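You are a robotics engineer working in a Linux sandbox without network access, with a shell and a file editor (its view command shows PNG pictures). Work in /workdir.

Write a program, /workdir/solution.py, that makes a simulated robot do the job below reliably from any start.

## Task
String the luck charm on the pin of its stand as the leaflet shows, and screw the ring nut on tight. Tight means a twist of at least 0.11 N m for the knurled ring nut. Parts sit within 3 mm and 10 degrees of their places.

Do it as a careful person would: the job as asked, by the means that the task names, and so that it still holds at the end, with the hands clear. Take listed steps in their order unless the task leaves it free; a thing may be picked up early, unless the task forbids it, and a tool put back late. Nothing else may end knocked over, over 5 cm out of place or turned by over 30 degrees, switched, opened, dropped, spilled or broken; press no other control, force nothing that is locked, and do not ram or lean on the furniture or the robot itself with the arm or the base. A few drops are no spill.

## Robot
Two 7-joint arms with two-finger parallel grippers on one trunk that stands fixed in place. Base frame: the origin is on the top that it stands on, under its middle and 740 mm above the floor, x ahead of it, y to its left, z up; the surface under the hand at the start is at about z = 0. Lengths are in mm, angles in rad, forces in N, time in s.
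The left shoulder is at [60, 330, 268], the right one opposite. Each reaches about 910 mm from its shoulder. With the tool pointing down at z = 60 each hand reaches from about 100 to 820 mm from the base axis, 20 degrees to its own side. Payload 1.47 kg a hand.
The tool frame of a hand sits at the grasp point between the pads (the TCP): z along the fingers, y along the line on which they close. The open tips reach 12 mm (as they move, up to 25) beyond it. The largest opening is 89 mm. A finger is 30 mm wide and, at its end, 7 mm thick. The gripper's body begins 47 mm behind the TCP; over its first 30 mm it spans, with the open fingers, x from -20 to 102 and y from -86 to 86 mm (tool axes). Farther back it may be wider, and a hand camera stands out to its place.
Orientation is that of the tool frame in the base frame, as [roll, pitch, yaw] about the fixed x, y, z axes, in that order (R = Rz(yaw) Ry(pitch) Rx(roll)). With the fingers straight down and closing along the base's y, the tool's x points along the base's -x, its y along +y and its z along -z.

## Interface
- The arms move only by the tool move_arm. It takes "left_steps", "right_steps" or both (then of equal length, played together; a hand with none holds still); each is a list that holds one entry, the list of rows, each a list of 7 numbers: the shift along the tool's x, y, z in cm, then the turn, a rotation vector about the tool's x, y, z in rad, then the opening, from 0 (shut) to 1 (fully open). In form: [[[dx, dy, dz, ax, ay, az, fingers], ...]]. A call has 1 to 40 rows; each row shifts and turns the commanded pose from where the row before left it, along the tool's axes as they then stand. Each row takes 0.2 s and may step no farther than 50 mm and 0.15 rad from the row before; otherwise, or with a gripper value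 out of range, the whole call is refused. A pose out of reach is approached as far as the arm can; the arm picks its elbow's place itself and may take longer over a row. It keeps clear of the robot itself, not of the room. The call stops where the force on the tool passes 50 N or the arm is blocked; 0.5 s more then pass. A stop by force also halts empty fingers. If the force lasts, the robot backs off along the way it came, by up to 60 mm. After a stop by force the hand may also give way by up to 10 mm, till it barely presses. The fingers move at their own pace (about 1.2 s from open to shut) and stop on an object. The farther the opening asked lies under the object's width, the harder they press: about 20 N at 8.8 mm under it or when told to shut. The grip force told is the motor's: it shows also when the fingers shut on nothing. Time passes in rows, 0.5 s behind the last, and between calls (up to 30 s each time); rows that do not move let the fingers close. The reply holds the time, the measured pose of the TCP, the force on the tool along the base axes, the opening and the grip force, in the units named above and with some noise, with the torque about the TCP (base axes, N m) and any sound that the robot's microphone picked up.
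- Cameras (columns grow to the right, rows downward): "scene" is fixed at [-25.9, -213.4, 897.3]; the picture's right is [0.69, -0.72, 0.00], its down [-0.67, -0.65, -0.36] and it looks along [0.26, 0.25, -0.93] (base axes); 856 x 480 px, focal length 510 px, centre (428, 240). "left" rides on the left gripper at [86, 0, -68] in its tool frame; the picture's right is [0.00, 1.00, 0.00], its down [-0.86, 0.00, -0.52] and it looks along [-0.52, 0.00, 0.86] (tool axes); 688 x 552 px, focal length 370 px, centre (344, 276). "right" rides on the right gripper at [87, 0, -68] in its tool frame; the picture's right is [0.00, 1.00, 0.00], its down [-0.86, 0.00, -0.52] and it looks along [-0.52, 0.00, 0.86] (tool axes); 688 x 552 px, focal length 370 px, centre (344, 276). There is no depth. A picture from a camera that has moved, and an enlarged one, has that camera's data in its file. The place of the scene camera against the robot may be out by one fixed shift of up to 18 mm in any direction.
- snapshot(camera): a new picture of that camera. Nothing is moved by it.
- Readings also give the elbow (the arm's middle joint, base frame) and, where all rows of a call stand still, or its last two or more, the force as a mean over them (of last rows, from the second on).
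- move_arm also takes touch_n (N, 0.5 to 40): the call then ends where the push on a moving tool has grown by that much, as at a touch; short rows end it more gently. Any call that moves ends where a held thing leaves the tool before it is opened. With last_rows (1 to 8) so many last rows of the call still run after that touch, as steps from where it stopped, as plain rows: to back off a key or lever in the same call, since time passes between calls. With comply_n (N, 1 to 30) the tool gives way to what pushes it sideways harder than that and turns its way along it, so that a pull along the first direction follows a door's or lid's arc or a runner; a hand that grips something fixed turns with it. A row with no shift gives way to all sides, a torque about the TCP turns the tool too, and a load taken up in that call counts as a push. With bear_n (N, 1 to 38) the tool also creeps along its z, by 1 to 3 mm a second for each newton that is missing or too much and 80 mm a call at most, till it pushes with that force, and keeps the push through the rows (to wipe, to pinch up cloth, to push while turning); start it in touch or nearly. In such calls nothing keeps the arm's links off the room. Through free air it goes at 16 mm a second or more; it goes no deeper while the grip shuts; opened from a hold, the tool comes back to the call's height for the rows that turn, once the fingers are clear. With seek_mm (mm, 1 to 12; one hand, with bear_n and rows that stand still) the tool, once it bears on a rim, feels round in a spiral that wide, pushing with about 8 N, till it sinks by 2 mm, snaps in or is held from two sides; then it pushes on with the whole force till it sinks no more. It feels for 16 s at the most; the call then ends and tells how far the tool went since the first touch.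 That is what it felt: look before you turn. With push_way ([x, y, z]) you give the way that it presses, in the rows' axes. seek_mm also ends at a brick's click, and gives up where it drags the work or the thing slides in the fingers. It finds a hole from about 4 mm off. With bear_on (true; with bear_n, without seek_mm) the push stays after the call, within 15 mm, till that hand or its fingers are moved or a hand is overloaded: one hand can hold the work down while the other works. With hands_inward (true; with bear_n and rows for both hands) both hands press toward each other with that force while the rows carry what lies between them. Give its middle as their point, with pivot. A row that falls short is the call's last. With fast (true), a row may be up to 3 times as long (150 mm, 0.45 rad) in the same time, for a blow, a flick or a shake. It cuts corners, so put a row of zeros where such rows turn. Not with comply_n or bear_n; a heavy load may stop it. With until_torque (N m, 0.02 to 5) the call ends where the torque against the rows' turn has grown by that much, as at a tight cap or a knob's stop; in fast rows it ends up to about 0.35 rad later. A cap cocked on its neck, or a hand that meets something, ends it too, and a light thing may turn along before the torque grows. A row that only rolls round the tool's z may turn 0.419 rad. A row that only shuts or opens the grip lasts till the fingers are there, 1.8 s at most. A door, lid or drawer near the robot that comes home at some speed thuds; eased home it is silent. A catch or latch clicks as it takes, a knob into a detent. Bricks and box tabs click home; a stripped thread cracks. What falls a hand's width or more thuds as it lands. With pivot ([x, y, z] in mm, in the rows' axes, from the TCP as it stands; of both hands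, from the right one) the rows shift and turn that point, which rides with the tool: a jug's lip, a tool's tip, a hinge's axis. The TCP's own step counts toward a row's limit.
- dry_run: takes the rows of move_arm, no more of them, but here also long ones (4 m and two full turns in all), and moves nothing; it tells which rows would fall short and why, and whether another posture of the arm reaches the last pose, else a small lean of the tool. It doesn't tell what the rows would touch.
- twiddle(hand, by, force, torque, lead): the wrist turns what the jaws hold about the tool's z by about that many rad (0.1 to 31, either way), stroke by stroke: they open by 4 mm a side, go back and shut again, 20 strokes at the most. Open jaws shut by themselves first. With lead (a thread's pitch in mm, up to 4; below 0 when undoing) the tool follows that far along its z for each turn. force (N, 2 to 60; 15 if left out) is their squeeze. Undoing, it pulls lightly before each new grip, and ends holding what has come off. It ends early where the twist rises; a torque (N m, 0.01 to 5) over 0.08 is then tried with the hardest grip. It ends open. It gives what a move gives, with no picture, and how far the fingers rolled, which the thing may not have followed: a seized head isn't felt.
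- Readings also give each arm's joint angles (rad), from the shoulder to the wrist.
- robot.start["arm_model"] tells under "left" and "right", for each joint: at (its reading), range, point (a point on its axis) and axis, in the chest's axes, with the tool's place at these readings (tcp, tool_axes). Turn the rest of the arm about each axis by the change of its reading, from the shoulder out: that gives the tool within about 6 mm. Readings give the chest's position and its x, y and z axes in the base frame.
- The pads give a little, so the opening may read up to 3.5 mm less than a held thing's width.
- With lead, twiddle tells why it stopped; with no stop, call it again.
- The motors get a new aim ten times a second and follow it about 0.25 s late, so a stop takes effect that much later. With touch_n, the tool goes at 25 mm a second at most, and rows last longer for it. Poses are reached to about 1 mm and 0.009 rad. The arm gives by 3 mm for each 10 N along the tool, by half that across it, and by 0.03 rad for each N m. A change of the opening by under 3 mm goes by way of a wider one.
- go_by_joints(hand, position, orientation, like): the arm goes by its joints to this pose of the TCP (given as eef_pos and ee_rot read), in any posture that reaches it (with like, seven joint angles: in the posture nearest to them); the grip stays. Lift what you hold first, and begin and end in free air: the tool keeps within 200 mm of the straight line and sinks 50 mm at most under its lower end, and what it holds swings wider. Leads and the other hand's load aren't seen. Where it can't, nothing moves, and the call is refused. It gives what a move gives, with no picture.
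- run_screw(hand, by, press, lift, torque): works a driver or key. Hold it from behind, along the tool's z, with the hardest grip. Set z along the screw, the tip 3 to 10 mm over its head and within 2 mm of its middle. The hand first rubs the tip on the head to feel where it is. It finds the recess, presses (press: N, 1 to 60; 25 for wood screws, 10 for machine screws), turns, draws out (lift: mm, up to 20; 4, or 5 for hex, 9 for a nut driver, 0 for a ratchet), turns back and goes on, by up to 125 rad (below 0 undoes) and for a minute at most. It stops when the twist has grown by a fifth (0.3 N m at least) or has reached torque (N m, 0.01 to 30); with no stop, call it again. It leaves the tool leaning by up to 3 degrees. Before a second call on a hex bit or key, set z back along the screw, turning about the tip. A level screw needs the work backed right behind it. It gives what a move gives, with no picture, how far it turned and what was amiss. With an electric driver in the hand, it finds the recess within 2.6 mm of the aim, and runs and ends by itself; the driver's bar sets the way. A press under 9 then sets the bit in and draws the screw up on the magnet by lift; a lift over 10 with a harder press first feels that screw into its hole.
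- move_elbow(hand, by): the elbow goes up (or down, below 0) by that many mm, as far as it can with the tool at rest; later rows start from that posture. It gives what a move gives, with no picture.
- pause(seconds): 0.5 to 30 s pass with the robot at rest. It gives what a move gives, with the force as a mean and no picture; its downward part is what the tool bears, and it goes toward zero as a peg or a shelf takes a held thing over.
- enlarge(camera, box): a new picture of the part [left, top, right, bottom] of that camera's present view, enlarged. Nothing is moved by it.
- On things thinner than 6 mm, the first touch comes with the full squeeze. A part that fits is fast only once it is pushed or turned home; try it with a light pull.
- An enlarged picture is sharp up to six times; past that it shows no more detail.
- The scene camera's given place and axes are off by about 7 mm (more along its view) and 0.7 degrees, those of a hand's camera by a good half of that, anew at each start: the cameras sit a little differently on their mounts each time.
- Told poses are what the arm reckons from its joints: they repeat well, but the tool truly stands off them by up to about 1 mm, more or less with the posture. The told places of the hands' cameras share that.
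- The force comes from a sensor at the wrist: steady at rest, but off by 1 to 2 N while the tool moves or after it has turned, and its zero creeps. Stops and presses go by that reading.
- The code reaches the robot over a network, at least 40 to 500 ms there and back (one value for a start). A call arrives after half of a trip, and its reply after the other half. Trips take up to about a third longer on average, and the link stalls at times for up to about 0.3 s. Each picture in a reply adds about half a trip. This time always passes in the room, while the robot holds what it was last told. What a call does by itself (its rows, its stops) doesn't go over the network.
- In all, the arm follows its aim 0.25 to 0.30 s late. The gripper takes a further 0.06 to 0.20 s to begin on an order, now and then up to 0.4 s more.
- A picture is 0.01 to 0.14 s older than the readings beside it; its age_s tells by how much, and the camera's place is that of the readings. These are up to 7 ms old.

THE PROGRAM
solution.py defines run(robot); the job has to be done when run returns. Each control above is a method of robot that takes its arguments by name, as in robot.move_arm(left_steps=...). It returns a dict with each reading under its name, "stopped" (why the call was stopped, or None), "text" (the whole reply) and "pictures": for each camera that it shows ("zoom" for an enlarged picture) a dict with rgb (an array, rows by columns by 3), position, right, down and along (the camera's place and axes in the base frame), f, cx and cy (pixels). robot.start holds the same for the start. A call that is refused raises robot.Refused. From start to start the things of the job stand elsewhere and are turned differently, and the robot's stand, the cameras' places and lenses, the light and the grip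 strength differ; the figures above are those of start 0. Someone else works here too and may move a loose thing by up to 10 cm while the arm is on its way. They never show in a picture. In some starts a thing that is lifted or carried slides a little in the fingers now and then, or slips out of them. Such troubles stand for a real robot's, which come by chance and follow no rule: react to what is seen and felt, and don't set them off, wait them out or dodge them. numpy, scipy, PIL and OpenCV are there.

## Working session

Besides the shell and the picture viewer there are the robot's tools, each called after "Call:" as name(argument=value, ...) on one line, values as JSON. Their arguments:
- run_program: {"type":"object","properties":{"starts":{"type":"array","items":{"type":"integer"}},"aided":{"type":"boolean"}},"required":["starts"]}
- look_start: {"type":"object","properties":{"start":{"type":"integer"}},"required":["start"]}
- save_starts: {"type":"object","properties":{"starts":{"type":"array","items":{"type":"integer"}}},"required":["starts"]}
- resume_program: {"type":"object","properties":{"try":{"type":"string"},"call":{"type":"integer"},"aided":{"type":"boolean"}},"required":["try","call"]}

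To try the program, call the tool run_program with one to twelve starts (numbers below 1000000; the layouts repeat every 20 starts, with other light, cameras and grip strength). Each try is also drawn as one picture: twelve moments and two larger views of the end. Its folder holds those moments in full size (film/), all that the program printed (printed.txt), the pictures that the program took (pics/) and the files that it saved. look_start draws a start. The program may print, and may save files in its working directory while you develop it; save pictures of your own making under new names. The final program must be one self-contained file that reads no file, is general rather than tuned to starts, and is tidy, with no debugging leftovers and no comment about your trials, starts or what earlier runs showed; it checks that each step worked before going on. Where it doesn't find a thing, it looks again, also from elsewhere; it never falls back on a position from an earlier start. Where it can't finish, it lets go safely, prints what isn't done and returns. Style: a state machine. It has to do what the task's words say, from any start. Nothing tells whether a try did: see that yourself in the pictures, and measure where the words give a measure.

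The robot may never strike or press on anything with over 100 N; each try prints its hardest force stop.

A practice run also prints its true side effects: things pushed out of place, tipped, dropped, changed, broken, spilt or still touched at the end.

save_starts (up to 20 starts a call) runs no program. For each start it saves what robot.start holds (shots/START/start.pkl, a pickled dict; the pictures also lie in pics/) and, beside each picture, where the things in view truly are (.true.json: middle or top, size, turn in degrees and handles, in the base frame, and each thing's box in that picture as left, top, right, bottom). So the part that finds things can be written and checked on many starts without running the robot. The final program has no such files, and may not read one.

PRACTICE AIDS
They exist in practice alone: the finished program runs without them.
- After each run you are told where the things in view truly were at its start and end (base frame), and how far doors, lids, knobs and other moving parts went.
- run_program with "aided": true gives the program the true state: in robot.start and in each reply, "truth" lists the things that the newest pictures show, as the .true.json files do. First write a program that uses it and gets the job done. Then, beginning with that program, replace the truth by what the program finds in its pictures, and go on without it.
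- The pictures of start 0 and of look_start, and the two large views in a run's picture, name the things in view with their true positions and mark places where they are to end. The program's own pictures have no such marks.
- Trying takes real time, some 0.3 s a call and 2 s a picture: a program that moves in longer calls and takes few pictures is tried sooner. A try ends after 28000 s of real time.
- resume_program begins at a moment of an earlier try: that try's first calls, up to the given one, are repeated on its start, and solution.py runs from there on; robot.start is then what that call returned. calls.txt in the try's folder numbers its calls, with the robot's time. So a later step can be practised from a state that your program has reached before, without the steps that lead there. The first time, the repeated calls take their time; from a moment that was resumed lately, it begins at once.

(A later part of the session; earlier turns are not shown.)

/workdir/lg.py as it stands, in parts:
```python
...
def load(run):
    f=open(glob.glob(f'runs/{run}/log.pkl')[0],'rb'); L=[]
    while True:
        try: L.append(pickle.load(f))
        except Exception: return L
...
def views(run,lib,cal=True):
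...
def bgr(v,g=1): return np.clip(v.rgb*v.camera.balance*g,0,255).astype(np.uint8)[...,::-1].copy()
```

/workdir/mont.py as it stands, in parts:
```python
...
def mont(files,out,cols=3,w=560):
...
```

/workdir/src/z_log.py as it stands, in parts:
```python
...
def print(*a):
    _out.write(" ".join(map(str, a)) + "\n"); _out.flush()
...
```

```bash
cd /workdir && cat src/g_job.py
```

```text
# ---------------------------------------------------------------------------------------- the job

# Where a hand takes its survey pictures: x, y toward its own side, roll of the last joint, pitch.
SURVEY_STATIONS = ((300, 330, 0.7, 0.3), (300, 130, 0.7, 0.0), (280, 30, 1.0, 0.5),
                   (320, 120, 2.4, 0.5), (350, 230, 3.6, 0.4), (300, 330, 4.9, 0.5))
MORE_STATIONS = ((380, 330, 5.7, 0.1), (380, 330, 4.2, 0.2), (380, 300, 2.6, 0.3),
                 (380, 40, 2.6, 0.5), (200, 110, 2.8, 0.5), (190, 120, 1.0, 0.5))
# Where the hole is tried, about the measured tip of the pin: along the tool's x and y.
PROBES = ((0, 0), (-0.9, 0), (0.9, 0), (0, 0.9), (0, -0.9), (-2.0, 0), (2.0, 0))
TILTS = [Pose(np.zeros(3), turn(0.14 * way)) for way in circle(1.0, count=4)]
SLIDES = [Pose(by * UP, np.eye(3)) for by in (-1.3, 1.3)]
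NOTHING_HELD = Pose(50.0 * UP, FINGERS_DOWN)    # stands in for a part when the empty hand goes to the pin
THREAD_LENGTH = 10.0    # how far the nut goes down over the tip of the pin
THREAD_PITCH = 0.7
TIGHTENING = 0.17       # N m, safely above the 0.11 that the task asks for
PATIENCE = 9            # how many setbacks one part may meet with


class State(Enum):
    SURVEY = auto()
    APPROACH = auto()
    PICK = auto()
    FIND_PIN = auto()
    THREAD = auto()
    INSPECT = auto()
    TIGHTEN = auto()
    RECOVER = auto()
    PUT_DOWN = auto()
    GIVE_UP = auto()
    WITHDRAW = auto()
    DONE = auto()


class Job:
    """The state machine: each state is a method that returns the next state or raises Trouble."""

    def __init__(self, robot):
        self.robot = robot
        self.arms = [Arm(robot, "right"), Arm(robot, "left")]
        self.arm = self.arms[0]     # the arm at work
        self.fetchers = self.arms   # the arms that can take a part to the pin
        self.scene = None
        self.finished = 0           # how many parts are known to be in their places
        self.setbacks = 0           # of the present part
        self.grasp = None
        self.failed_grasps = []
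        self.held = NOTHING_HELD    # the pose of the part in the tool frame
        self.offered = False        # whether the part has been over the pin, and so may be on it
        self.pin = None             # the tip of the pin, as the arm at work has measured it
        self.yaw = 0.0              # of the hand at the pin

    def run(self):
        state = State.SURVEY
        while state is not State.DONE:
            DEBUG("STATE", state.name, self.shape.name)
            self.robot.tag = state.name + " " + self.shape.name
            try:
                state = getattr(self, state.name.lower())()
            except (Trouble, self.robot.Refused) as trouble:
                print(f"Setback with the {self.shape.name} in {state.name}: {trouble}")
                self.setbacks += 1
                state = {State.GIVE_UP: State.WITHDRAW, State.WITHDRAW: State.DONE}.get(
                    state, State.RECOVER if self.setbacks <= PATIENCE else State.GIVE_UP)
        if self.wanted:
            print("Not done: " + ", ".join(shape.name for shape in self.wanted) + ". The ring nut is not tight.")
        else:
            print("The luck charm is strung, and the ring nut is tight.")

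    @property
    def wanted(self):
        return LEAFLET_ORDER[self.finished:]

    @property
    def shape(self):
        """The kind of part whose turn it is."""
        return self.wanted[0] if self.wanted else NUT

    @property
    def seat(self):
        """How far under the tip of the pin the foot of that part belongs."""
        if self.shape is NUT:
            return THREAD_LENGTH
        return PIN_Z - COLLAR_Z - sum(shape.foot + shape.top for shape in LEAFLET_ORDER[:self.finished])

    @property
    def holding(self):
        return self.held is not NOTHING_HELD and -6.0 < self.arm.width - self.shape.width < 3.0

    # States

    def survey(self):
        """Both hands look over the table, and from more places if a part is missing."""
        views = []
        for stations in (SURVEY_STATIONS, MORE_STATIONS):
            for arm in self.arms:
                views += self.look_around(arm, stations)
            try:
                self.scene = Scene(views, self.wanted + (AMBER, ONYX))
            except Trouble:
                if stations is MORE_STATIONS:
                    raise
                continue
            if self.holding:
                return State.FIND_PIN
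            if len(self.scene.parts_of(self.shape)) == self.wanted.count(self.shape):
                self.offered = False
                break
        return State.FIND_PIN if self.offered else State.APPROACH

    def approach(self):
        """The open hand goes to just above the next part and measures it, until its grasp suits what it sees."""
        parts = self.scene.parts_of(self.shape)
        if not parts:
            raise Trouble("it is nowhere to be seen")
        part = min(parts, key=lambda part: self.scene.stand.gap(part.pose.place))
        around = surroundings(part, self.scene, self.arms)
        for tolerance in (0.3, 0.6, 1.2):
            self.grasp = grasp = self.choose_grasp(part)
            expected = grasp.awkwardness() + grasp.crowding(*around)
            DEBUG("grasp", grasp.arm.name, part.pose.place, yaw_of(grasp.axes), np.arcsin(grasp.axes[2, 0]), grasp.offset, grasp.floor, grasp.depth, expected)
            self.arm.travel(grasp.tool)
            self.arm.move(grasp.tool.shifted((PIN_Z + 35.0 - grasp.tool.place[2]) * UP))
            for height in (160.0, 50.0):
                self.arm.creep(grasp.tool.shifted(height * UP))
                self.measure_loose(part)
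            if grasp.awkwardness() + grasp.crowding(*around) < expected + tolerance and self.arm.can_go(grasp.tool):
                return State.PICK
        raise Trouble("no grasp suits it")

    def pick(self):
        """The fingers go down round the part, shut and lift it."""
        arm, part, tool = self.arm, self.grasp.part, self.grasp.tool
        arm.move(tool.shifted(44.0 * UP))
        arm.creep(tool.shifted(7.0 * UP))
        arm.feel(tool.shifted(-5.0 * UP) if self.grasp.depth < 3.0 else tool, 4.0, 1.2)
        arm.look_closely(part.pose.place, part.shape.width / 2 + 14.0)  # DEBUG
        arm.grip(part.shape.width - SQUEEZE)
        if not -4.0 < arm.width - part.shape.width < 2.0:
            raise Trouble(f"the fingers have shut to {arm.width:.0f} mm")
        self.held = arm.tool.inverse() @ part.pose
        if self.held.axis[2] > 0.0 and part.shape is not NUT:
            self.held = self.held @ Pose(np.zeros(3), FINGERS_DOWN)
        DEBUG("expected", self.held.place, self.held.axis)
        self.scene.parts.remove(part)
        arm.move(arm.tool.shifted(25.0 * UP), step=4.0)
        self.measure_held()
        return State.FIND_PIN if self.held.axis[2] < -0.55 else State.PUT_DOWN

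    def find_pin(self):
        """The hand goes to the stand and takes pictures of the pin, until two from different sides agree."""
        arm = self.work_with(self.arm)
        self.pin = at_height(self.scene.stand.pose.place, PIN_Z if self.pin is None else self.pin[2])
        stations = self.plan_pin_stations()
        if stations is None:
            self.fetchers = [other for other in self.arms if other is not arm]
            raise Trouble(f"the {arm.name} hand has no room at the pin")
        self.fetchers = self.fetchers if arm in self.fetchers else self.arms
        capped = self.shape is NUT and not self.holding
        arm.travel(stations[0])
        sightings = []
        for station in stations:
            arm.move(station)
            view, target = self.sight_part_on_pin() if capped else self.sight_tip()
            if target is None:
                continue
            for origin, other in sightings:
                if np.linalg.norm(origin - view.pose.place) > 50.0:
                    point, miss = meeting_point([origin, view.pose.place], [other, target])
                    DEBUG("PIN", point, miss)
                    if miss < 0.4 and abs(point[2] - PIN_Z) < 6.0:
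                        self.pin = at_height(point, self.pin[2]) if capped else point
                        return State.THREAD if self.holding else State.INSPECT
            sightings.append((view.pose.place, target))
        raise Trouble("the pin is not where it was")

    def thread(self):
        """The hole feels for the pin; then the part goes down it and is let go."""
        arm, shape = self.arm, self.shape
        self.offered = True
        arm.move(self.over_pin(22.0))
        for probe in PROBES:
            self.measure_held()
            aside = tool_axes(self.yaw) @ [*probe, 0.0]
            for height in (10.0, 3.0):
                arm.move(self.over_pin(height).shifted(aside), step=4.0)
            arm.feel(self.over_pin(-7.0).shifted(aside), 4.5, 0.6)
            depth = self.over_pin(0.0).place[2] - arm.tool.place[2]
            DEBUG("depth", depth)
            if depth > 4.5:
                break
            arm.move(arm.tool.shifted(14.0 * UP), step=5.0)
        else:
            raise Trouble("it does not go on the pin")
        tips = arm.tool.apply([[side, 0.0, FINGER_END] for side in (-15.0, 15.0)])[:, 2].min() - self.pin[2]
        palm = (arm.tool.inverse().apply(self.pin)[2] + 42.0) / -arm.tool.axes[2, 2]
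        way = min(self.seat - depth, self.seat + tips - 2.0, palm)
        if way > 1.0 and shape is not NUT:
            arm.feel(arm.tool.shifted(-way * UP), 5.0, 2.5)
        self.let_go()
        return State.INSPECT

    def inspect(self):
        """A look at whether the part is on the pin and down in its place; if it hangs, it is pressed down."""
        arm = self.arm
        for _ in range(3):
            height = self.height_over_seat()
            if self.shape is NUT:
                return State.TIGHTEN
            if height < 3.0:
                self.finish_part()
                return State.APPROACH
            arm.opening = 11.0
            arm.move(self.upright_at_pin(40.0))
            arm.feel(self.upright_at_pin(max(-40.0, FINGER_END + 2 * self.shape.foot - self.seat)), 4.0, 2.5)
            arm.move(self.upright_at_pin(40.0))
            self.let_go()
        raise Trouble("it hangs on the pin above its place")

    def tighten(self):
        """The fingers turn the nut down its thread until the twist is high enough."""
        arm = self.arm
        arm.move(self.upright_at_pin(60.0))
        for _ in range(7):
            arm.creep(self.upright_at_pin(18.0))
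            stopped = arm.read(self.robot.twiddle(hand=arm.name, by=15.0, torque=TIGHTENING, lead=THREAD_PITCH))
            if stopped:
                break
        if "rose to the torque" not in (stopped or ""):
            raise Trouble(f"it has not come tight ({stopped or 'it turns freely'})")
        if self.height_over_seat() > 2.0:
            arm.creep(self.upright_at_pin(18.0))
            arm.read(self.robot.twiddle(hand=arm.name, by=-3.0, torque=2 * TIGHTENING))
            raise Trouble("it has jammed above its seat")
        self.finish_part()
        return State.WITHDRAW

    def recover(self):
        """Things come to rest, and the hand backs away for a fresh look."""
        self.arm.read(self.robot.pause(seconds=2.0))
        if self.grasp is not None and self.grasp not in self.failed_grasps:
            self.failed_grasps.append(self.grasp)
        if not self.holding:
            self.let_go()
        self.arm.rise()
        return State.PUT_DOWN if self.holding and self.setbacks % 3 == 0 else State.SURVEY

    def put_down(self):
        """The part goes to a clear spot of the table, where it can be taken anew."""
        arm = self.work_with(self.arm)
        tool = self.plan_rest()
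        arm.travel(tool)
        arm.creep(tool.shifted(25.0 * UP))
        arm.feel(tool.shifted(-15.0 * UP), 4.0, 1.5)
        self.scene.parts.append(Part(self.shape, arm.tool @ self.held))
        self.let_go()
        self.offered = False
        return State.APPROACH

    def give_up(self):
        if self.holding:
            self.put_down()
        self.let_go()
        return State.WITHDRAW

    def withdraw(self):
        self.park(self.work_with(self.arm))
        return State.DONE

    # Small steps

    def let_go(self):
        self.arm.grip(self.shape.width + SLACK)
        self.held = NOTHING_HELD

    def finish_part(self):
        self.finished += 1
        self.setbacks, self.grasp, self.failed_grasps, self.offered = 0, None, [], False

    def park(self, arm):
        out = 330.0 + max(0.0, arm.side * self.scene.stand.pose.place[1] if self.scene else 0.0)
        spot = arm.pose_at([300.0, arm.side * out, TRAVEL_Z], 0.7, 0.3)
        if np.linalg.norm(arm.tool.place - spot.place) > 10.0:
            arm.travel(spot)

    def work_with(self, arm):
        """Gets the other arm out of the way."""
        self.park(next(other for other in self.arms if other is not arm))
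        return arm

    # Planning

    def choose_grasp(self, part):
        for grasp in plan_grasps(part, self.scene, self.fetchers, self.failed_grasps):
            self.arm = self.work_with(grasp.arm)
            self.arm.opening = part.shape.width + SLACK
            if self.arm.can_reach(grasp.tool):
                return grasp
        raise Trouble("no hand can get at it")

    def over_pin(self, height):
        """The pose of the tool at which the held part stands upright, so high over the tip of the pin."""
        axes = tool_axes(self.yaw) @ swing(self.held.axis, -UP)
        return Pose(self.pin + (height + self.shape.foot) * UP - axes @ self.held.place, axes)

    def upright_at_pin(self, height):
        return Pose(self.pin + height * UP, tool_axes(yaw_of(self.arm.tool.axes)))

    def plan_pin_stations(self):
        """Chooses a yaw at which the hand has room at the pin, a new one after each setback.  Returns poses
        beside the pin from which the camera sees its tip clear of what is strung, or None."""
        arm, hand = self.arm, hand_points(50.0)
        liked = (np.clip(np.pi + arm.joints[6], 1.2, 5.1) + 1.7 * self.setbacks) % (2 * np.pi)
        rolls = sorted(np.arange(0.55, 5.8, 0.4), key=lambda roll: abs(roll - liked))
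        for (first, last), roll in product(((1.0, -1.0), (1.6, 0.0), (-1.6, 0.0)), rolls):
            self.yaw = arm.linkage.bearing(self.pin) + arm.side * roll
            over = self.over_pin(22.0)
            across = (50.0 + 60.0 * max(0.0, over.axes[2, 0])) * over.axes[:, 1]
            stations = [over.shifted(at_height((first + share * (last - first)) * across, lift))
                        for share, lift in ((0.0, 0.0), (1.0, 0.0), (0.85, 8.0), (0.15, 8.0))]
            if all(roominess(tool, hand, self.scene.walls()) >= 1.0 and arm.can_reach(tool)
                   for tool in (self.over_pin(-min(70.0, self.seat)), *stations[:2])):
                return stations
        return None

    def plan_rest(self):
        """A pose of the tool that puts the held part where a good grasp awaits it; else that of the pick."""
        arm, shape, hand = self.arm, self.shape, hand_points(60.0)
        below = self.held.apply(shape.solids[0])[:, 2].max()
        lying = self.held.axis[2] > -0.8 and shape not in (COIN, JADE)
        attitude = swing(UP, np.array([np.sign(self.held.axis[0]), 0.0, 0.0])) if lying else FINGERS_DOWN
        spots = sorted(self.scene.clearings, key=lambda spot: level_distance(spot, arm.tool.place))
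        for spot, roll in product(spots[:60:3], (2.0, 3.5, 5.0, 0.6)):
            tool = arm.pose_at(at_height(spot, max(below, FINGER_END)), roll)
            part = Part(shape, Pose(at_height(spot, shape.width / 2 if lying else shape.foot), tool.axes @ attitude))
            if (roominess(tool, hand, self.scene.obstacles()) > 0.7 and arm.can_reach(tool)
                    and any(plan_grasps(part, self.scene, self.fetchers, dearest=4.5 if lying else 3.0))):
                return tool
        return self.grasp.tool

    # Looking

    def look_around(self, arm, stations):
        views = []
        self.work_with(arm)
        for x, y, roll, pitch in stations:
            arm.travel(arm.pose_at([x, arm.side * y, TRAVEL_Z], roll, pitch))
            views.append(arm.look())
        if not arm.camera.calibrated:
            arm.camera.learn_colours(views)
            arm.camera.learn_mount(views)
        return views

    def measure_loose(self, part):
        """Finds how the part lies, from above it."""
        shape, best = part.shape, (None, 0.0)
        view = self.arm.look_closely(part.pose.place + shape.top / 2 * UP, shape.width / 2 + 24.0)
        for tilt in (0.0, 0.4, 0.8 if shape in (COIN, JADE) else np.pi / 2):
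            guesses = [Pose(part.pose.place, axes) for axes in resting_attitudes(shape, tilt)]
            give = 0.15 if tilt else 0.001
            pose, sure = best_fit(shape, guesses, view, 12.0, (3.0, 3.0, 3.0, give, give, 0.3))
            DEBUG("seen", tilt, pose.place, pose.axis, sure)
            if sure > best[1] + 0.1:
                best = (pose, sure)
            if sure > 0.75:
                break
        pose, sure = best
        if sure < 0.38:
            raise Trouble("it is not where it was")
        lowest = min(pose.apply(shape.solids[0])[:, 2].min(), pose.place[2] - shape.foot * abs(pose.axis[2]))
        floors = [self.scene.floor(pose.place, within) for within in (-5.0, 5.0)]
        floor = min(floors + [PEG_Z] * (shape in (COIN, JADE)), key=lambda floor: abs(floor - lowest))
        part.pose = Pose(view.on_plane(view.project(pose.place), (pose.place[2] - lowest + floor) * UP), pose.axes)

    def measure_held(self):
        """Finds how the part sits in the fingers; where it has shifted much, by a wider search."""
        arm, shape = self.arm, self.shape
        if not self.holding:
            raise Trouble("it has slipped out of the fingers")
        guess, leeway = arm.tool @ self.held, (3.0, 3.0, 3.0, 0.05, 0.1, 0.3)
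        view = arm.look_closely(guess.apply([[0, 0, -shape.foot], [0, 0, shape.top]]), shape.width / 2 + 7.0)
        best = best_fit(shape, [guess], view, 7.0, leeway, arm.tool.axes, TILTS)
        if best[1] < 0.6:
            guesses = [Pose(guess.place, turn(angle * arm.tool.axes[:, 1]) @ guess.axes @ spin)
                       for angle, spin in product(np.arange(-1.2, 1.3, 0.3), resting_attitudes(shape, 0.0))]
            wider = best_fit(shape, guesses, view, 12.0, leeway, arm.tool.axes, TILTS)
            best = wider if wider[1] > best[1] + 0.05 else best
        DEBUG("held", (arm.tool.inverse() @ best[0]).place, (arm.tool.inverse() @ best[0]).axis, best[1])
        if best[1] < 0.33:
            raise Trouble("it is not to be seen in the fingers")
        self.held = arm.tool.inverse() @ best[0]

    def sight_tip(self):
        """A picture of the pin, and a point on the ray to its tip or None."""
        view = self.arm.look_closely(self.pin - 4.0 * UP, 16.0)
        tip, sure = best_fit(PIN_TIP, [Pose(self.pin, np.eye(3))], view, 9.0,
                             (2.0, 2.0, 0.1, 0.003, 0.003, 0.003), view.pose.axes, SLIDES)
        DEBUG("pin", tip.place, sure)
        return view, tip.place if sure > 0.6 else None

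    def sight_part_on_pin(self):
        """A picture of the pin, and the place of the present part on it or None."""
        shape = self.shape
        places = [self.pin + (shape.foot - depth) * UP for depth in np.arange(self.seat, 0.0, -7.0)]
        view = self.arm.look_closely([places[0], self.pin + shape.top * UP], shape.width / 2 + 8.0)
        guesses = [Pose(place, axes) for place, axes in product(places, resting_attitudes(shape, 0.0))]
        pose, sure = best_fit(shape, guesses, view, 5.0, (2.0, 2.0, 3.0, 0.02, 0.02, 0.3))
        DEBUG("on pin", pose.place - places[0], pose.axis, sure)
        return view, pose.place if sure > 0.38 else None

    def height_over_seat(self):
        """The open hand rises and sees how far above its place on the pin the part is."""
        self.arm.move(Pose(at_height(self.arm.tool.place, self.pin[2] + 60.0), self.arm.tool.axes))
        view, target = self.sight_part_on_pin()
        if target is not None:
            point, miss = meeting_point([view.pose.place, self.pin], [target, self.pin + UP])
            DEBUG("HEIGHT", point[2] - self.shape.foot + self.seat - self.pin[2], miss)
            if miss < 1.5:
                return point[2] - self.shape.foot + self.seat - self.pin[2]
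        raise Trouble("it is not to be seen on the pin")


def run(robot):
    Job(robot).run()
```

```bash
cd /workdir && cat src/z_log.py src/x_torque.py src/x_nut.py sm.py lg.py mont.py; ls runs; ls runs/011_start29 runs/011_start29/pics | head -40
```

```text
# ---- development logging (not part of the final program)
import pickle as _pk, time as _time, builtins as _bi
_out = open("out.txt", "w")
_T0 = _time.time()
def print(*a):
    _out.write(" ".join(map(str, a)) + "\n"); _out.flush()
np.set_printoptions(precision=2, suppress=True, linewidth=200)
class _Proxy:
    def __init__(s, r):
        s._r = r; s.start = r.start; s.Refused = r.Refused; s.n = 0; s.T = {}; s._note(r.start); s.w = {'left': 88.7, 'right': 88.7}
        s.f = open('log.pkl', 'wb'); s.tag = ''
        _pk.dump(('start', {}, s._strip(r.start), ''), s.f)
    def _strip(s, r):
        r = dict(r); r['pictures'] = {k: dict(p, rgb=cv2.imencode('.png', p['rgb'], [cv2.IMWRITE_PNG_COMPRESSION, 1])[1]) for k, p in r.get('pictures', {}).items()}
        return r
    def _note(s, r):
        n = {}
        for t in r.get('truth') or []: n.setdefault(t['name'], []).append(t)
        s.T.update(n)
    def __getattr__(s, name):
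        def call(**k):
            try: r = getattr(s._r, name)(**k)
            except Exception as e:
                print('   !', name, 'refused', e); raise
            s.n += 1; s._note(r)
            _pk.dump((name, k, s._strip(r), s.tag), s.f); s.f.flush()
            h = k.get('hand') or ('left' if 'left_steps' in k else 'right')
            o = {a: b for a, b in k.items() if 'steps' not in a and a not in ('hand','position','orientation','like','box')}
            if 'clock' in r and name not in ('snapshot', 'enlarge'):
                extra = [l for l in r['text'].split('\n') if not l.startswith(('left_', 'right_', 'clock', 'chest', 'head pan')) and 'joints allow' not in l and 'so far' not in l]
                print('   #%d %.0fs' % (s.n, r['clock']), name, h[0], len(k.get(h + '_steps', [[]])[0]), o or '', r[h + '_eef_pos'], 'F', r[h + '_ft_force'], 'T', r[h + '_wrist_torque'][2], 'w', r[h + '_width'], r[h + '_grip_force'], np.round(r[h + '_joint angles'], 1), extra or '')
            else: print('   #%d' % s.n, name, o or '', r['text'] if name == 'dry_run' else '')
            return r
        return call
_run = run
def run(robot):
    try: _run(_Proxy(robot))
    except Exception:
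        import traceback; print(traceback.format_exc()); raise
    print('real time', round(_time.time() - _T0), 'cpu', round(_time.process_time()))

_withdraw = Job.withdraw
def withdraw(self):
    arm = self.arm
    if not self.wanted:
        arm.creep(self.upright_at_pin(18.0))
        if abs(arm.joints[6]) > 2.4: arm.play([[0, 0, 0, 0, 0, -0.2, arm.opening / FULL_OPENING]] * 4)
        arm.grip(0.0); arm.play(arm.still() * 3); y0, t0 = yaw_of(arm.tool.axes), arm.torque[2]; out = []
        for i in range(16):
            arm.play([[0, 0, 0, 0, 0, 0.004, 0]] * 2 + arm.still() * 3)
            out.append('%.0f:%.2f' % ((y0 - yaw_of(arm.tool.axes)) * 1000, arm.torque[2] - t0))
            if abs(arm.torque[2] - t0) > 0.2: break
        DEBUG('TORQUE', *out)
        arm.grip(34.0); arm.rise()
    return _withdraw(self)
Job.withdraw = withdraw

def selfmap(robot):
    job = Job(robot); R, Lf = job.arms
    Lf.travel(Lf.pose_at([250, 560, TRAVEL_Z], 0.7, 0.3))
    out = []
    for name, base, ang in (('own', (60, -330), 0.0), ('other', (60, 330), -0.9), ('mast', (0, 0), 0.0), ('mast', (0, 0), -0.7)):
        d = np.array([np.cos(ang), np.sin(ang), 0]); b = np.array([*base, 0.0])
        for rel in np.radians(np.arange(0, 360, 45) + 10):
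            try: R.travel(Pose(b + 330 * d, tool_axes(ang + rel)))
            except Exception as e: print('skip', name, rel, e); continue
            for z, pitches in ((30, (-0.9, -0.6, -0.3, 0, 0.3, 0.6, 0.9)), (160, (0,)), (260, (0,))):
                for pitch in pitches:
                    if pitch * np.cos(rel) > 0.1: pitch_ok = True
                    axes = tool_axes(ang + rel, pitch)
                    if axes[:, 2] @ d > 0.1: continue
                    rows = R.rows(Pose(b + 330 * d + z * UP, axes), 50.0); n = len(rows)
                    rows += [[*(-d @ axes * 2.0), 0, 0, 0, 0.4]] * 14
                    rows = [r[:6] + [0.4] for r in np.array(rows).tolist()]
                    t = robot._r.dry_run(right_steps=[rows])['text']
                    print('SELF', name, ang, round(np.degrees(rel)), z, pitch, n, t[t.find('('):])

_survey = Job.survey
def survey(self):
    self.strung = 0; s = _survey(self); self.strung = 7; return s
def thread(self):
    arm = self.arm
    arm.move(self.over_pin(22.0))
    def rel(): return (arm.tool.apply(self.held.place) - self.pin - 8 * UP)
    for off in (2.4, -2.4, 1.6, -1.6, 0.8, -0.8, 0):
        self.measure_held()
        aside = tool_axes(self.yaw) @ [off, 0, 0.0]
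        for height in (8.0, 3.5): arm.move(self.over_pin(height).shifted(aside), step=6.0)
        f0 = arm.force
        st = arm.play(arm.rows(arm.tool.shifted(-10 * UP), 0.5), touch_n=4.0)
        DEBUG('CAP', off, 'stop' if st else 'in', rel() @ tool_axes(self.yaw), (arm.force - f0) @ tool_axes(self.yaw))
        arm.play(arm.still(8), bear_n=5.0)
        DEBUG('CAP press', rel() @ tool_axes(self.yaw), (arm.force - f0) @ tool_axes(self.yaw))
        if off: arm.move(arm.tool.shifted(14 * UP), step=4)
    arm.look_closely(self.pin, 30)
    for i in range(5):
        if abs(arm.joints[6]) > 2.4 and i: break
        axis = arm.tool.axes.T @ -UP
        arm.play([[0, 0, 0, *(0.1 * axis).tolist(), arm.opening / FULL_OPENING]] * 7, bear_n=4.0, pivot=self.held.place.tolist())
        DEBUG('CAP turn', i, arm.joints[6], rel(), arm.force - f0, arm.torque)
        st = arm.play(arm.rows(arm.tool.shifted(5 * UP), 0.4), touch_n=7.0)
        DEBUG('CAP pull', bool(st), rel(), arm.force - f0)
        if st: break
        arm.play(arm.rows(arm.tool.shifted(-10 * UP), 0.5), touch_n=4.0)
    arm.look_closely(self.pin, 30)
    return State.TIGHTEN
def tighten(self):
    arm = self.arm
    arm.grip(36.0)
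    arm.move(Pose(at_height(self.pin, arm.tool.apply(self.held.place)[2] + 19.0), tool_axes(yaw_of(arm.tool.axes))), step=3)
    arm.look_closely(self.pin, 35)
    for _ in range(4):
        reply = self.robot.twiddle(hand=arm.name, by=25.0, force=15.0, torque=TIGHTENING, lead=THREAD_PITCH)
        arm.read(reply)
        arm.look_closely(self.pin, 35)
        if reply["stopped"]:
            break
    arm.grip(0.0)
    for i in range(3):
        arm.play([[0, 0, 0, 0, 0, 0.006, 0]] * 25, until_torque=0.13); DEBUG('CAP torque', arm.torque, yaw_of(arm.tool.axes) * 1000)
    return State.WITHDRAW
Job.survey, Job.thread, Job.tighten = survey, thread, tighten
def run(robot):
    if abs(robot.start['left_eef_pos'][0] - 381.0) < 0.6 and abs(robot.start['left_eef_pos'][1] - 90.3) < 0.6: selfmap(robot)
    else: Job(robot).run()
import sys,glob,re
for run in sorted(sum((glob.glob('runs/'+a+'*') for a in sys.argv[1:]),[])):
    print('==',run); cur=None; o=''
    for l in open(run+'/out.txt'):
        l=l.rstrip(); w=l.split()
        if not w: continue
        if w[0]=='STATE':
            n=' '.join(w[2:])
            if n!=cur: print(o) if o else 0; o=' '+n[:4]+':'; cur=n
            if w[1] in('SURVEY','PUT_DOWN','GIVE_UP'): o+=' '+w[1]
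        elif w[0]=='grasp': o+=' g(%s p%s o%s c%s)'%(w[1][0],w[-5],w[-4],w[-1]) if float(w[-1])>.3 else ' g'
        elif w[0]=='held' and float(w[-1])<.55: o+=' h'+w[-1]
        elif w[0]=='pin' and float(w[-1])<.75: o+=' p'+w[-1]
        elif w[0]=='PIN' and float(w[-1])>.25: o+=' P'+w[-1]
        elif w[0]=='depth': o+=' d%.1f'%float(w[1])
        elif w[0]=='on': o+=' s'+w[-1]
        elif w[0]=='HEIGHT': o+=' H%.1f/%.1f'%(float(w[1]),float(w[2]))
        elif w[0]=='Setback': o+=' !!'+l[l.index(' in ')+4:][:90]+'!!'
        elif w[0][0]=='#':
            if 'heard' in l: o+=' <%s %s>'%(w[0],re.search("heard: ([a-z, ]*)",l)[1])
        elif w[0] in('TORQUE','Not','The','Traceback','DROP','SKIP') or 'Error' in l: o+=' | '+l[:200]
    print(o)
import pickle,cv2,glob,numpy as np
np.set_printoptions(precision=2,suppress=True,linewidth=200)
def load(run):
    f=open(glob.glob(f'runs/{run}/log.pkl')[0],'rb'); L=[]
    while True:
        try: L.append(pickle.load(f))
        except Exception: return L
def pic(p): return dict(p,rgb=cv2.imdecode(p['rgb'],1))
class FakeRobot:
    def __init__(s,L): s.start=dict(L[0][2],pictures={k:pic(p) for k,p in L[0][2]['pictures'].items()})
def views(run,lib,cal=True):
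    L=load(run); rb=FakeRobot(L); A={h:lib.Arm(rb,h) for h in('left','right')}; V=[]
    for i,(n,k,r,t) in enumerate(L):
        if 'left_width' in r:
            for a in A.values(): a.read(r)
        if n in('snapshot','enlarge') and k['camera']!='scene':
            v=A[k['camera']]._view(pic(list(r['pictures'].values())[0])); v.tag=t; v.kind=n; v.hand=k['camera']; v.n=i; v.truth=r.get('truth'); V.append(v)
    if cal:
        for h,a in A.items():
            S=[v for v in V if v.hand==h and v.kind=='snapshot'][:6]
            if len(S)>3: a.camera.learn_colours(S); a.camera.learn_mount(S)
    return L,A,V
def draw(v,shape,pose,crop=True):
    im=np.clip(v.rgb*v.camera.balance,0,255).astype(np.uint8)[...,::-1].copy()
    P=[shape.outline(pose,v,0.6)[0]]; b=shape.bore_rim(pose,v)
    if b: P.append(b[0])
    q=v.project(np.concatenate(P))
    k=1
    if crop:
        c=(q.min(0)+q.max(0))/2; h=max(np.ptp(q,axis=0))*0.62+4; k=276/h
        im=cv2.warpAffine(im,np.array([[k,0,344-k*c[0]],[0,k,276-k*c[1]]]),(688,552),flags=cv2.INTER_CUBIC); q=(q-c)*k+[344,276]
    for u in q: cv2.circle(im,tuple((u*16).round().astype(int).tolist()),28,(255,0,255),-1,cv2.LINE_AA,4)
    return im
def episodes(V):
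    """views grouped per fetched part"""
    E=[]; last=None
    for v in V:
        if v.tag.startswith('SURVEY'): continue
        st,n=v.tag.split(' ',1)
        if st=='APPROACH' and last!='APPROACH': E.append(dict(name=n))
        E[-1].setdefault(st,[]).append(v); last=st
    return E
def bgr(v,g=1): return np.clip(v.rgb*v.camera.balance*g,0,255).astype(np.uint8)[...,::-1].copy()
import sys,numpy as np,cv2
def mont(files,out,cols=3,w=560):
    ims=[]
    for f in files:
        im=cv2.imread(f) if isinstance(f,str) else f
        h=int(w*552/688); s=min(w/im.shape[1],h/im.shape[0])
        r=cv2.resize(im,None,fx=s,fy=s,interpolation=cv2.INTER_AREA if s<1 else cv2.INTER_CUBIC)
        c=np.zeros((h,w,3),np.uint8); c[:r.shape[0],:r.shape[1]]=r[:h,:w]
        if isinstance(f,str): cv2.putText(c,f.split('/')[-1],(4,14),0,0.45,(0,255,255),1)
        ims.append(c)
    while len(ims)%cols: ims.append(ims[0]*0)
    cv2.imwrite(out,np.vstack([np.hstack(ims[i:i+cols]) for i in range(0,len(ims),cols)]))
if __name__=='__main__': mont(sys.argv[3:],'v/m.png',int(sys.argv[1]),int(sys.argv[2]))
002_start0
003_start0
004_start1
004_start14
004_start5
005_start14
006_start2
007_start7
007_start9
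008_start12
008_start2
009_start10
009_start12
009_start15
009_start7
010_start0
010_start12
010_start14
010_start17
010_start18
010_start2
011_start20
011_start21
011_start24
011_start27
011_start29
011_start30
runs/011_start29:
calls.txt
film
film.png
log.pkl
out.txt
pics
printed.txt
solution.py

runs/011_start29/pics:
000_left.json
000_left.png
000_right.json
000_right.png
000_scene.json
000_scene.png
006_right.json
006_right.png
008_right.json
008_right.png
010_right.json
010_right.png
013_right.json
013_right.png
015_right.json
015_right.png
018_right.json
018_right.png
023_right.json
023_right.png
025_right.json
025_right.png
027_right.json
027_right.png
030_right.json
030_right.png
032_right.json
032_right.png
035_right.json
```

```bash
cd /workdir && tail -n 60 runs/011_start21/out.txt | cut -c1-260; cat runs/011_start21/printed.txt | head -30
```

```text
   #335 626s move_arm r 3  [255.6, -75.0, 263.6] F [-0.6, -0.2, 0.2] T 0.02 w 21.8 20.9 [ 0.5 -0.3  0.5  2.2  0.   1.5 -0.4] 
   #336 enlarge {'camera': 'right'} 
pin [209.15 -61.67 211.54] 0.96
   #337 628s move_arm r 5  [160.7, -45.2, 262.8] F [-0.6, -0.4, 0.1] T 0.02 w 21.8 20.5 [ 0.6 -0.4  0.6  2.2  0.2  1.6 -0.2] 
   #338 enlarge {'camera': 'right'} 
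pin [210.53 -62.07 211.49] 0.96
PIN [210.32 -60.38 212.9 ] 0.03
STATE THREAD ring nut
   #339 631s move_arm r 4  [210.2, -59.8, 265.3] F [-0.7, -0.2, 0.3] T 0.02 w 21.8 20.3 [ 0.5 -0.4  0.5  2.2  0.1  1.5 -0.3] 
   #340 enlarge {'camera': 'right'} 
held [ 7.64 -0.05 22.83] [-0.32  0.   -0.95] 0.83
   #341 633s move_arm r 4  [210.0, -59.7, 254.6] F [-0.6, -0.2, 0.3] T 0.02 w 21.8 20.3 [ 0.5 -0.3  0.5  2.2  0.1  1.5 -0.3] 
   #342 635s move_arm r 3  [210.1, -60.1, 248.3] F [-0.8, -0.2, 0.1] T 0.03 w 21.8 20.6 [ 0.5 -0.3  0.5  2.2  0.1  1.5 -0.3] 
   #343 639s move_arm r 18 {'touch_n': 4.5} [209.9, -61.0, 238.5] F [-1.1, -0.8, -1.0] T -0.01 w 21.8 20.5 [ 0.5 -0.3  0.5  2.3  0.1  1.5 -0.3] ["stopped in row 16 (right hand): the force on the tool changed by as much as was asked; the commanded pose now lies
   #344 641s move_arm r 3 {'touch_n': 4.5} [209.8, -60.8, 238.5] F [-2.0, -2.9, 0.6] T -0.01 w 21.8 20.7 [ 0.5 -0.3  0.5  2.3  0.1  1.5 -0.3] 
depth 6.48
   #345 642s move_arm r 1  [210.6, -59.6, 237.7] F [-0.1, 0.0, 0.0] T 0.0 w 32.6 0.0 [ 0.5 -0.3  0.5  2.3  0.1  1.5 -0.3] 
STATE INSPECT ring nut
   #346 644s move_arm r 3  [210.6, -59.7, 273.4] F [0.2, 0.0, -0.1] T -0.01 w 32.6 0.1 [ 0.5 -0.3  0.5  2.2  0.1  1.6 -0.3] 
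   #347 enlarge {'camera': 'right'} 
on pin [-0.07 -0.25  3.75] [0. 0. 1.] 0.8
HEIGHT 4.0 0.01
STATE TIGHTEN ring nut
   #348 646s move_arm r 5  [210.6, -60.4, 273.4] F [0.9, -1.1, -1.4] T 0.0 w 32.6 0.1 [ 0.6 -0.6  0.4  2.4  0.2  1.3 -0.4] 
   #349 649s move_arm r 3 {'touch_n': 7.0} [210.7, -60.9, 230.9] F [-0.1, 0.0, 0.2] T 0.01 w 32.6 0.0 [ 0.6 -0.6  0.4  2.5  0.3  1.2 -0.4] 
   #350 700s twiddle r 0 {'by': 15.0, 'torque': 0.17, 'lead': 0.7} [210.3, -60.8, 228.6] F [0.2, 0.0, -0.1] T 0.01 w 32.6 0.1 [ 0.2 -0.8  0.7  2.5  0.5  1.3  1.8] ['fingers rolled: 14.992', 'strokes: 6']
   #351 702s move_arm r 2 {'touch_n': 7.0} [210.4, -60.0, 230.8] F [0.2, 0.1, 0.1] T -0.01 w 32.6 0.1 [ 0.2 -0.8  0.7  2.5  0.5  1.3  1.8] 
   #352 760s twiddle r 0 {'by': 15.0, 'torque': 0.17, 'lead': 0.7} [210.3, -60.3, 229.5] F [0.7, 0.3, -0.4] T 0.0 w 32.6 0.0 [ 0.4 -0.7  0.6  2.5  0.3  1.2  1.2] ['fingers rolled: 14.992', 'strokes: 6']
   #353 762s move_arm r 2 {'touch_n': 7.0} [210.3, -60.6, 230.5] F [0.0, -0.1, 0.1] T 0.0 w 32.6 0.0 [ 0.4 -0.7  0.6  2.5  0.4  1.2  1.2] 
   #354 800s twiddle r 0 {'by': 15.0, 'torque': 0.17, 'lead': 0.7} [210.1, -60.8, 229.5] F [-1.7, -0.4, 0.9] T -0.01 w 32.6 0.1 [ 0.1 -0.8  0.8  2.5  0.5  1.3  2.3] ['fingers rolled: 7.767', 'strokes: 5', 'stopped: the twist at the wrist rose to the torque ask
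   #355 802s move_arm r 3  [210.4, -60.9, 272.8] F [-1.5, -0.5, 1.1] T -0.01 w 32.6 0.0 [ 0.1 -0.8  0.7  2.4  0.5  1.4  2.3] 
   #356 enlarge {'camera': 'right'} 
on pin [-0.35 -0.12 -0.54] [-0.  0.  1.] 0.83
HEIGHT -0.82 0.17
STATE WITHDRAW ring nut
   #357 806s move_arm r 3 {'touch_n': 7.0} [210.3, -60.4, 231.0] F [-0.2, 0.0, 0.0] T 0.0 w 32.6 0.1 [ 0.1 -0.8  0.8  2.5  0.5  1.3  2.3] 
   #358 807s move_arm r 1  [210.0, -60.5, 230.9] F [0.1, -0.1, 0.3] T -0.04 w 21.8 21.6 [ 0.1 -0.8  0.8  2.5  0.5  1.3  2.3] 
   #359 809s move_arm r 3  [210.0, -60.5, 230.9] F [0.2, -0.2, 0.3] T -0.01 w 21.8 22.2 [ 0.1 -0.8  0.8  2.5  0.5  1.3  2.3] 
   #360 811s move_arm r 5  [210.0, -60.4, 230.9] F [0.0, 0.0, 0.3] T 0.08 w 21.8 21.5 [ 0.1 -0.8  0.8  2.5  0.5  1.3  2.3] 
   #361 813s move_arm r 5  [210.0, -60.4, 230.9] F [0.4, 0.1, 0.2] T 0.07 w 21.8 21.9 [ 0.1 -0.8  0.8  2.5  0.5  1.3  2.3] 
   #362 815s move_arm r 5  [210.0, -60.4, 230.9] F [0.0, 0.1, 0.1] T 0.08 w 21.8 21.7 [ 0.1 -0.8  0.8  2.5  0.5  1.3  2.3] 
   #363 817s move_arm r 5  [210.0, -60.4, 230.9] F [0.2, 0.1, 0.1] T 0.08 w 22.1 21.9 [ 0.1 -0.8  0.8  2.5  0.5  1.3  2.3] 
   #364 819s move_arm r 5  [210.0, -60.4, 230.9] F [0.0, -0.3, 0.2] T 0.06 w 22.1 22.4 [ 0.1 -0.8  0.8  2.5  0.5  1.3  2.3] 
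   #365 821s move_arm r 5  [210.0, -60.4, 230.9] F [-0.1, -0.1, 0.2] T 0.08 w 22.1 22.0 [ 0.1 -0.8  0.8  2.5  0.5  1.3  2.3] 
   #366 823s move_arm r 5  [210.0, -60.3, 230.9] F [0.0, 0.1, 0.5] T 0.08 w 22.1 22.2 [ 0.1 -0.8  0.8  2.5  0.5  1.3  2.3] 
   #367 825s move_arm r 5  [210.0, -60.3, 230.9] F [0.0, -0.1, 0.5] T 0.08 w 22.1 22.1 [ 0.1 -0.8  0.8  2.5  0.5  1.3  2.3] 
   #368 827s move_arm r 5  [210.0, -60.3, 230.9] F [0.1, -0.1, 0.2] T 0.07 w 22.1 22.3 [ 0.1 -0.8  0.8  2.5  0.5  1.3  2.3] 
   #369 829s move_arm r 5  [210.0, -60.3, 230.9] F [0.0, -0.1, 0.2] T 0.07 w 22.1 21.5 [ 0.1 -0.8  0.8  2.5  0.6  1.3  2.3] 
   #370 830s move_arm r 5  [210.0, -60.3, 230.9] F [0.1, -0.2, 0.2] T 0.07 w 22.1 21.9 [ 0.1 -0.8  0.8  2.5  0.6  1.3  2.3] 
   #371 832s move_arm r 5  [210.1, -60.3, 230.9] F [0.2, -0.2, 0.3] T 0.08 w 22.1 22.1 [ 0.1 -0.8  0.8  2.5  0.6  1.3  2.3] 
   #372 834s move_arm r 5  [210.1, -60.2, 230.9] F [0.1, -0.1, 0.3] T 0.08 w 22.1 22.1 [ 0.1 -0.8  0.8  2.5  0.6  1.3  2.3] 
   #373 836s move_arm r 5  [210.1, -60.2, 230.9] F [0.0, -0.3, 0.2] T 0.08 w 22.1 22.1 [ 0.1 -0.8  0.8  2.5  0.6  1.3  2.4] 
   #374 838s move_arm r 5  [210.1, -60.2, 230.9] F [-0.1, -0.1, 0.2] T 0.08 w 22.1 21.9 [ 0.1 -0.8  0.8  2.5  0.6  1.3  2.4] 
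   #375 840s move_arm r 5  [210.1, -60.2, 230.9] F [0.0, -0.1, 0.2] T 0.06 w 22.1 21.7 [ 0.1 -0.8  0.8  2.5  0.6  1.3  2.4] 
TORQUE 7:0.09 14:0.08 21:0.09 28:0.09 35:0.07 47:0.09 54:0.09 61:0.09 70:0.08 77:0.08 84:0.08 94:0.09 101:0.09 108:0.09 117:0.09 124:0.07
   #376 842s move_arm r 1  [210.1, -60.2, 230.8] F [-0.1, -0.3, 0.2] T 0.0 w 33.6 0.0 [ 0.1 -0.8  0.8  2.5  0.6  1.3  2.4] 
   #377 844s move_arm r 4  [210.3, -60.8, 305.2] F [-0.3, -0.4, 0.2] T 0.0 w 33.6 0.1 [ 0.1 -0.8  0.7  2.3  0.5  1.5  2.4] 
   #378 850s go_by_joints r 0  [300.1, -390.7, 304.8] F [-0.4, -1.4, -0.7] T -0.05 w 33.6 0.0 [-0.3 -0.6 -0.   2.3  0.1  1.7 -2.6] 
The luck charm is strung, and the ring nut is tight.
real time 1422 cpu 33
```

```bash
cd /workdir && python3 -c "
import lg,lib,mont
L=lg.load('011_start21')
for n,k,r,t in L[-40:]:
    T=[x for x in (r.get('truth') or []) if 'nut' in x['name'] or 'stand' in x['name']]
    if n=='twiddle': print(r['text'])
print(T)
L,A,V=lg.views('011_start29',lib,cal=False)
print([(v.hand,v.n) for v in V][:20])
mont.mont([lg.bgr(v) for v in V[:6]],'v/m.png',3,600)
"
```

```text
clock: 700.2
left_eef_pos: [300.2, 329.7, 304.6]
left_ee_rot: [3.142, -0.302, -2.442]
left_ft_force: [0.3, 0.4, -0.2]
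left_mean force: [0.23, 0.27, -0.17]
left_wrist_torque: [-0.06, 0.06, 0.0]
left_width: 33.3
left_grip_force: 0.0
left_joint angles: [-0.11, -0.607, -0.037, 2.34, 0.138, 1.663, -2.585]
left_elbow: [-64.1, 318.0, 539.0]
right_eef_pos: [210.3, -60.8, 228.6]
right_ee_rot: [3.138, -0.01, -1.176]
right_ft_force: [0.2, 0.0, -0.1]
right_mean force: [0.34, -0.09, -0.15]
right_wrist_torque: [0.0, 0.03, 0.01]
right_width: 32.6
right_grip_force: 0.1
right_joint angles: [0.188, -0.766, 0.721, 2.517, 0.487, 1.292, 1.782]
right_elbow: [-118.1, -329.0, 507.0]
chest position: [-0.0, -0.1, 267.9]
chest axes: [[1.0, 0.0, 0.0], [0.0, 1.0, 0.0], [0.0, 0.0, 1.0]]
fingers rolled: 14.992
strokes: 6
clock: 760.5
left_eef_pos: [300.2, 329.7, 304.6]
left_ee_rot: [3.142, -0.302, -2.442]
left_ft_force: [0.2, 0.2, -0.2]
left_mean force: [0.32, 0.23, -0.36]
left_wrist_torque: [-0.02, 0.04, 0.01]
left_width: 33.3
left_grip_force: 0.0
left_joint angles: [-0.11, -0.607, -0.038, 2.34, 0.138, 1.663, -2.583]
left_elbow: [-64.1, 318.0, 539.0]
right_eef_pos: [210.3, -60.3, 229.5]
right_ee_rot: [3.134, -0.021, -0.473]
right_ft_force: [0.7, 0.3, -0.4]
right_mean force: [0.69, 0.28, -0.45]
right_wrist_torque: [-0.04, 0.1, 0.0]
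right_width: 32.6
right_grip_force: 0.0
right_joint angles: [0.398, -0.674, 0.574, 2.531, 0.344, 1.223, 1.218]
right_elbow: [-88.2, -361.1, 525.2]
chest position: [-0.0, -0.1, 267.9]
chest axes: [[1.0, 0.0, 0.0], [0.0, 1.0, 0.0], [0.0, 0.0, 1.0]]
fingers rolled: 14.992
strokes: 6
clock: 800.4
left_eef_pos: [300.3, 329.7, 304.6]
left_ee_rot: [3.142, -0.302, -2.442]
left_ft_force: [0.4, 0.2, -0.1]
left_mean force: [0.41, 0.16, -0.2]
left_wrist_torque: [-0.02, 0.06, -0.02]
left_width: 33.3
left_grip_force: 0.1
left_joint angles: [-0.11, -0.607, -0.038, 2.34, 0.138, 1.663, -2.583]
left_elbow: [-64.1, 318.0, 539.0]
right_eef_pos: [210.1, -60.8, 229.5]
right_ee_rot: [3.133, 0.001, -1.707]
right_ft_force: [-1.7, -0.4, 0.9]
right_mean force: [-1.6, -0.42, 1.03]
right_wrist_torque: [0.05, -0.26, -0.01]
right_width: 32.6
right_grip_force: 0.1
right_joint angles: [0.126, -0.806, 0.754, 2.515, 0.543, 1.321, 2.258]
right_elbow: [-128.0, -317.9, 498.0]
chest position: [-0.0, -0.1, 267.9]
chest axes: [[1.0, 0.0, 0.0], [0.0, 1.0, 0.0], [0.0, 0.0, 1.0]]
fingers rolled: 7.767
strokes: 5
stopped: the twist at the wrist rose to the torque asked for
[{'name': 'stringing stand', 'centre': [210.0, -61.0, 106.0], 'size': [135.0, 135.0, 212.0], 'yaw': -95.0, 'tilt': 0, 'foot_top_z': [0.0, 212.0]}, {'name': 'knurled ring nut', 'centre': [210.0, -61.0, 221.0], 'size': [22.0, 22.0, 38.0], 'yaw': -86.0, 'tilt': 0, 'foot_top_z': [202.0, 239.0]}]
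[('right', 5), ('right', 7), ('right', 9), ('right', 11), ('right', 13), ('right', 15), ('right', 19), ('right', 21), ('right', 23), ('right', 25), ('right', 27), ('right', 29), ('right', 33), ('right', 35), ('right', 37), ('right', 39), ('right', 41), ('right', 43), ('right', 47), ('right', 49)]
```

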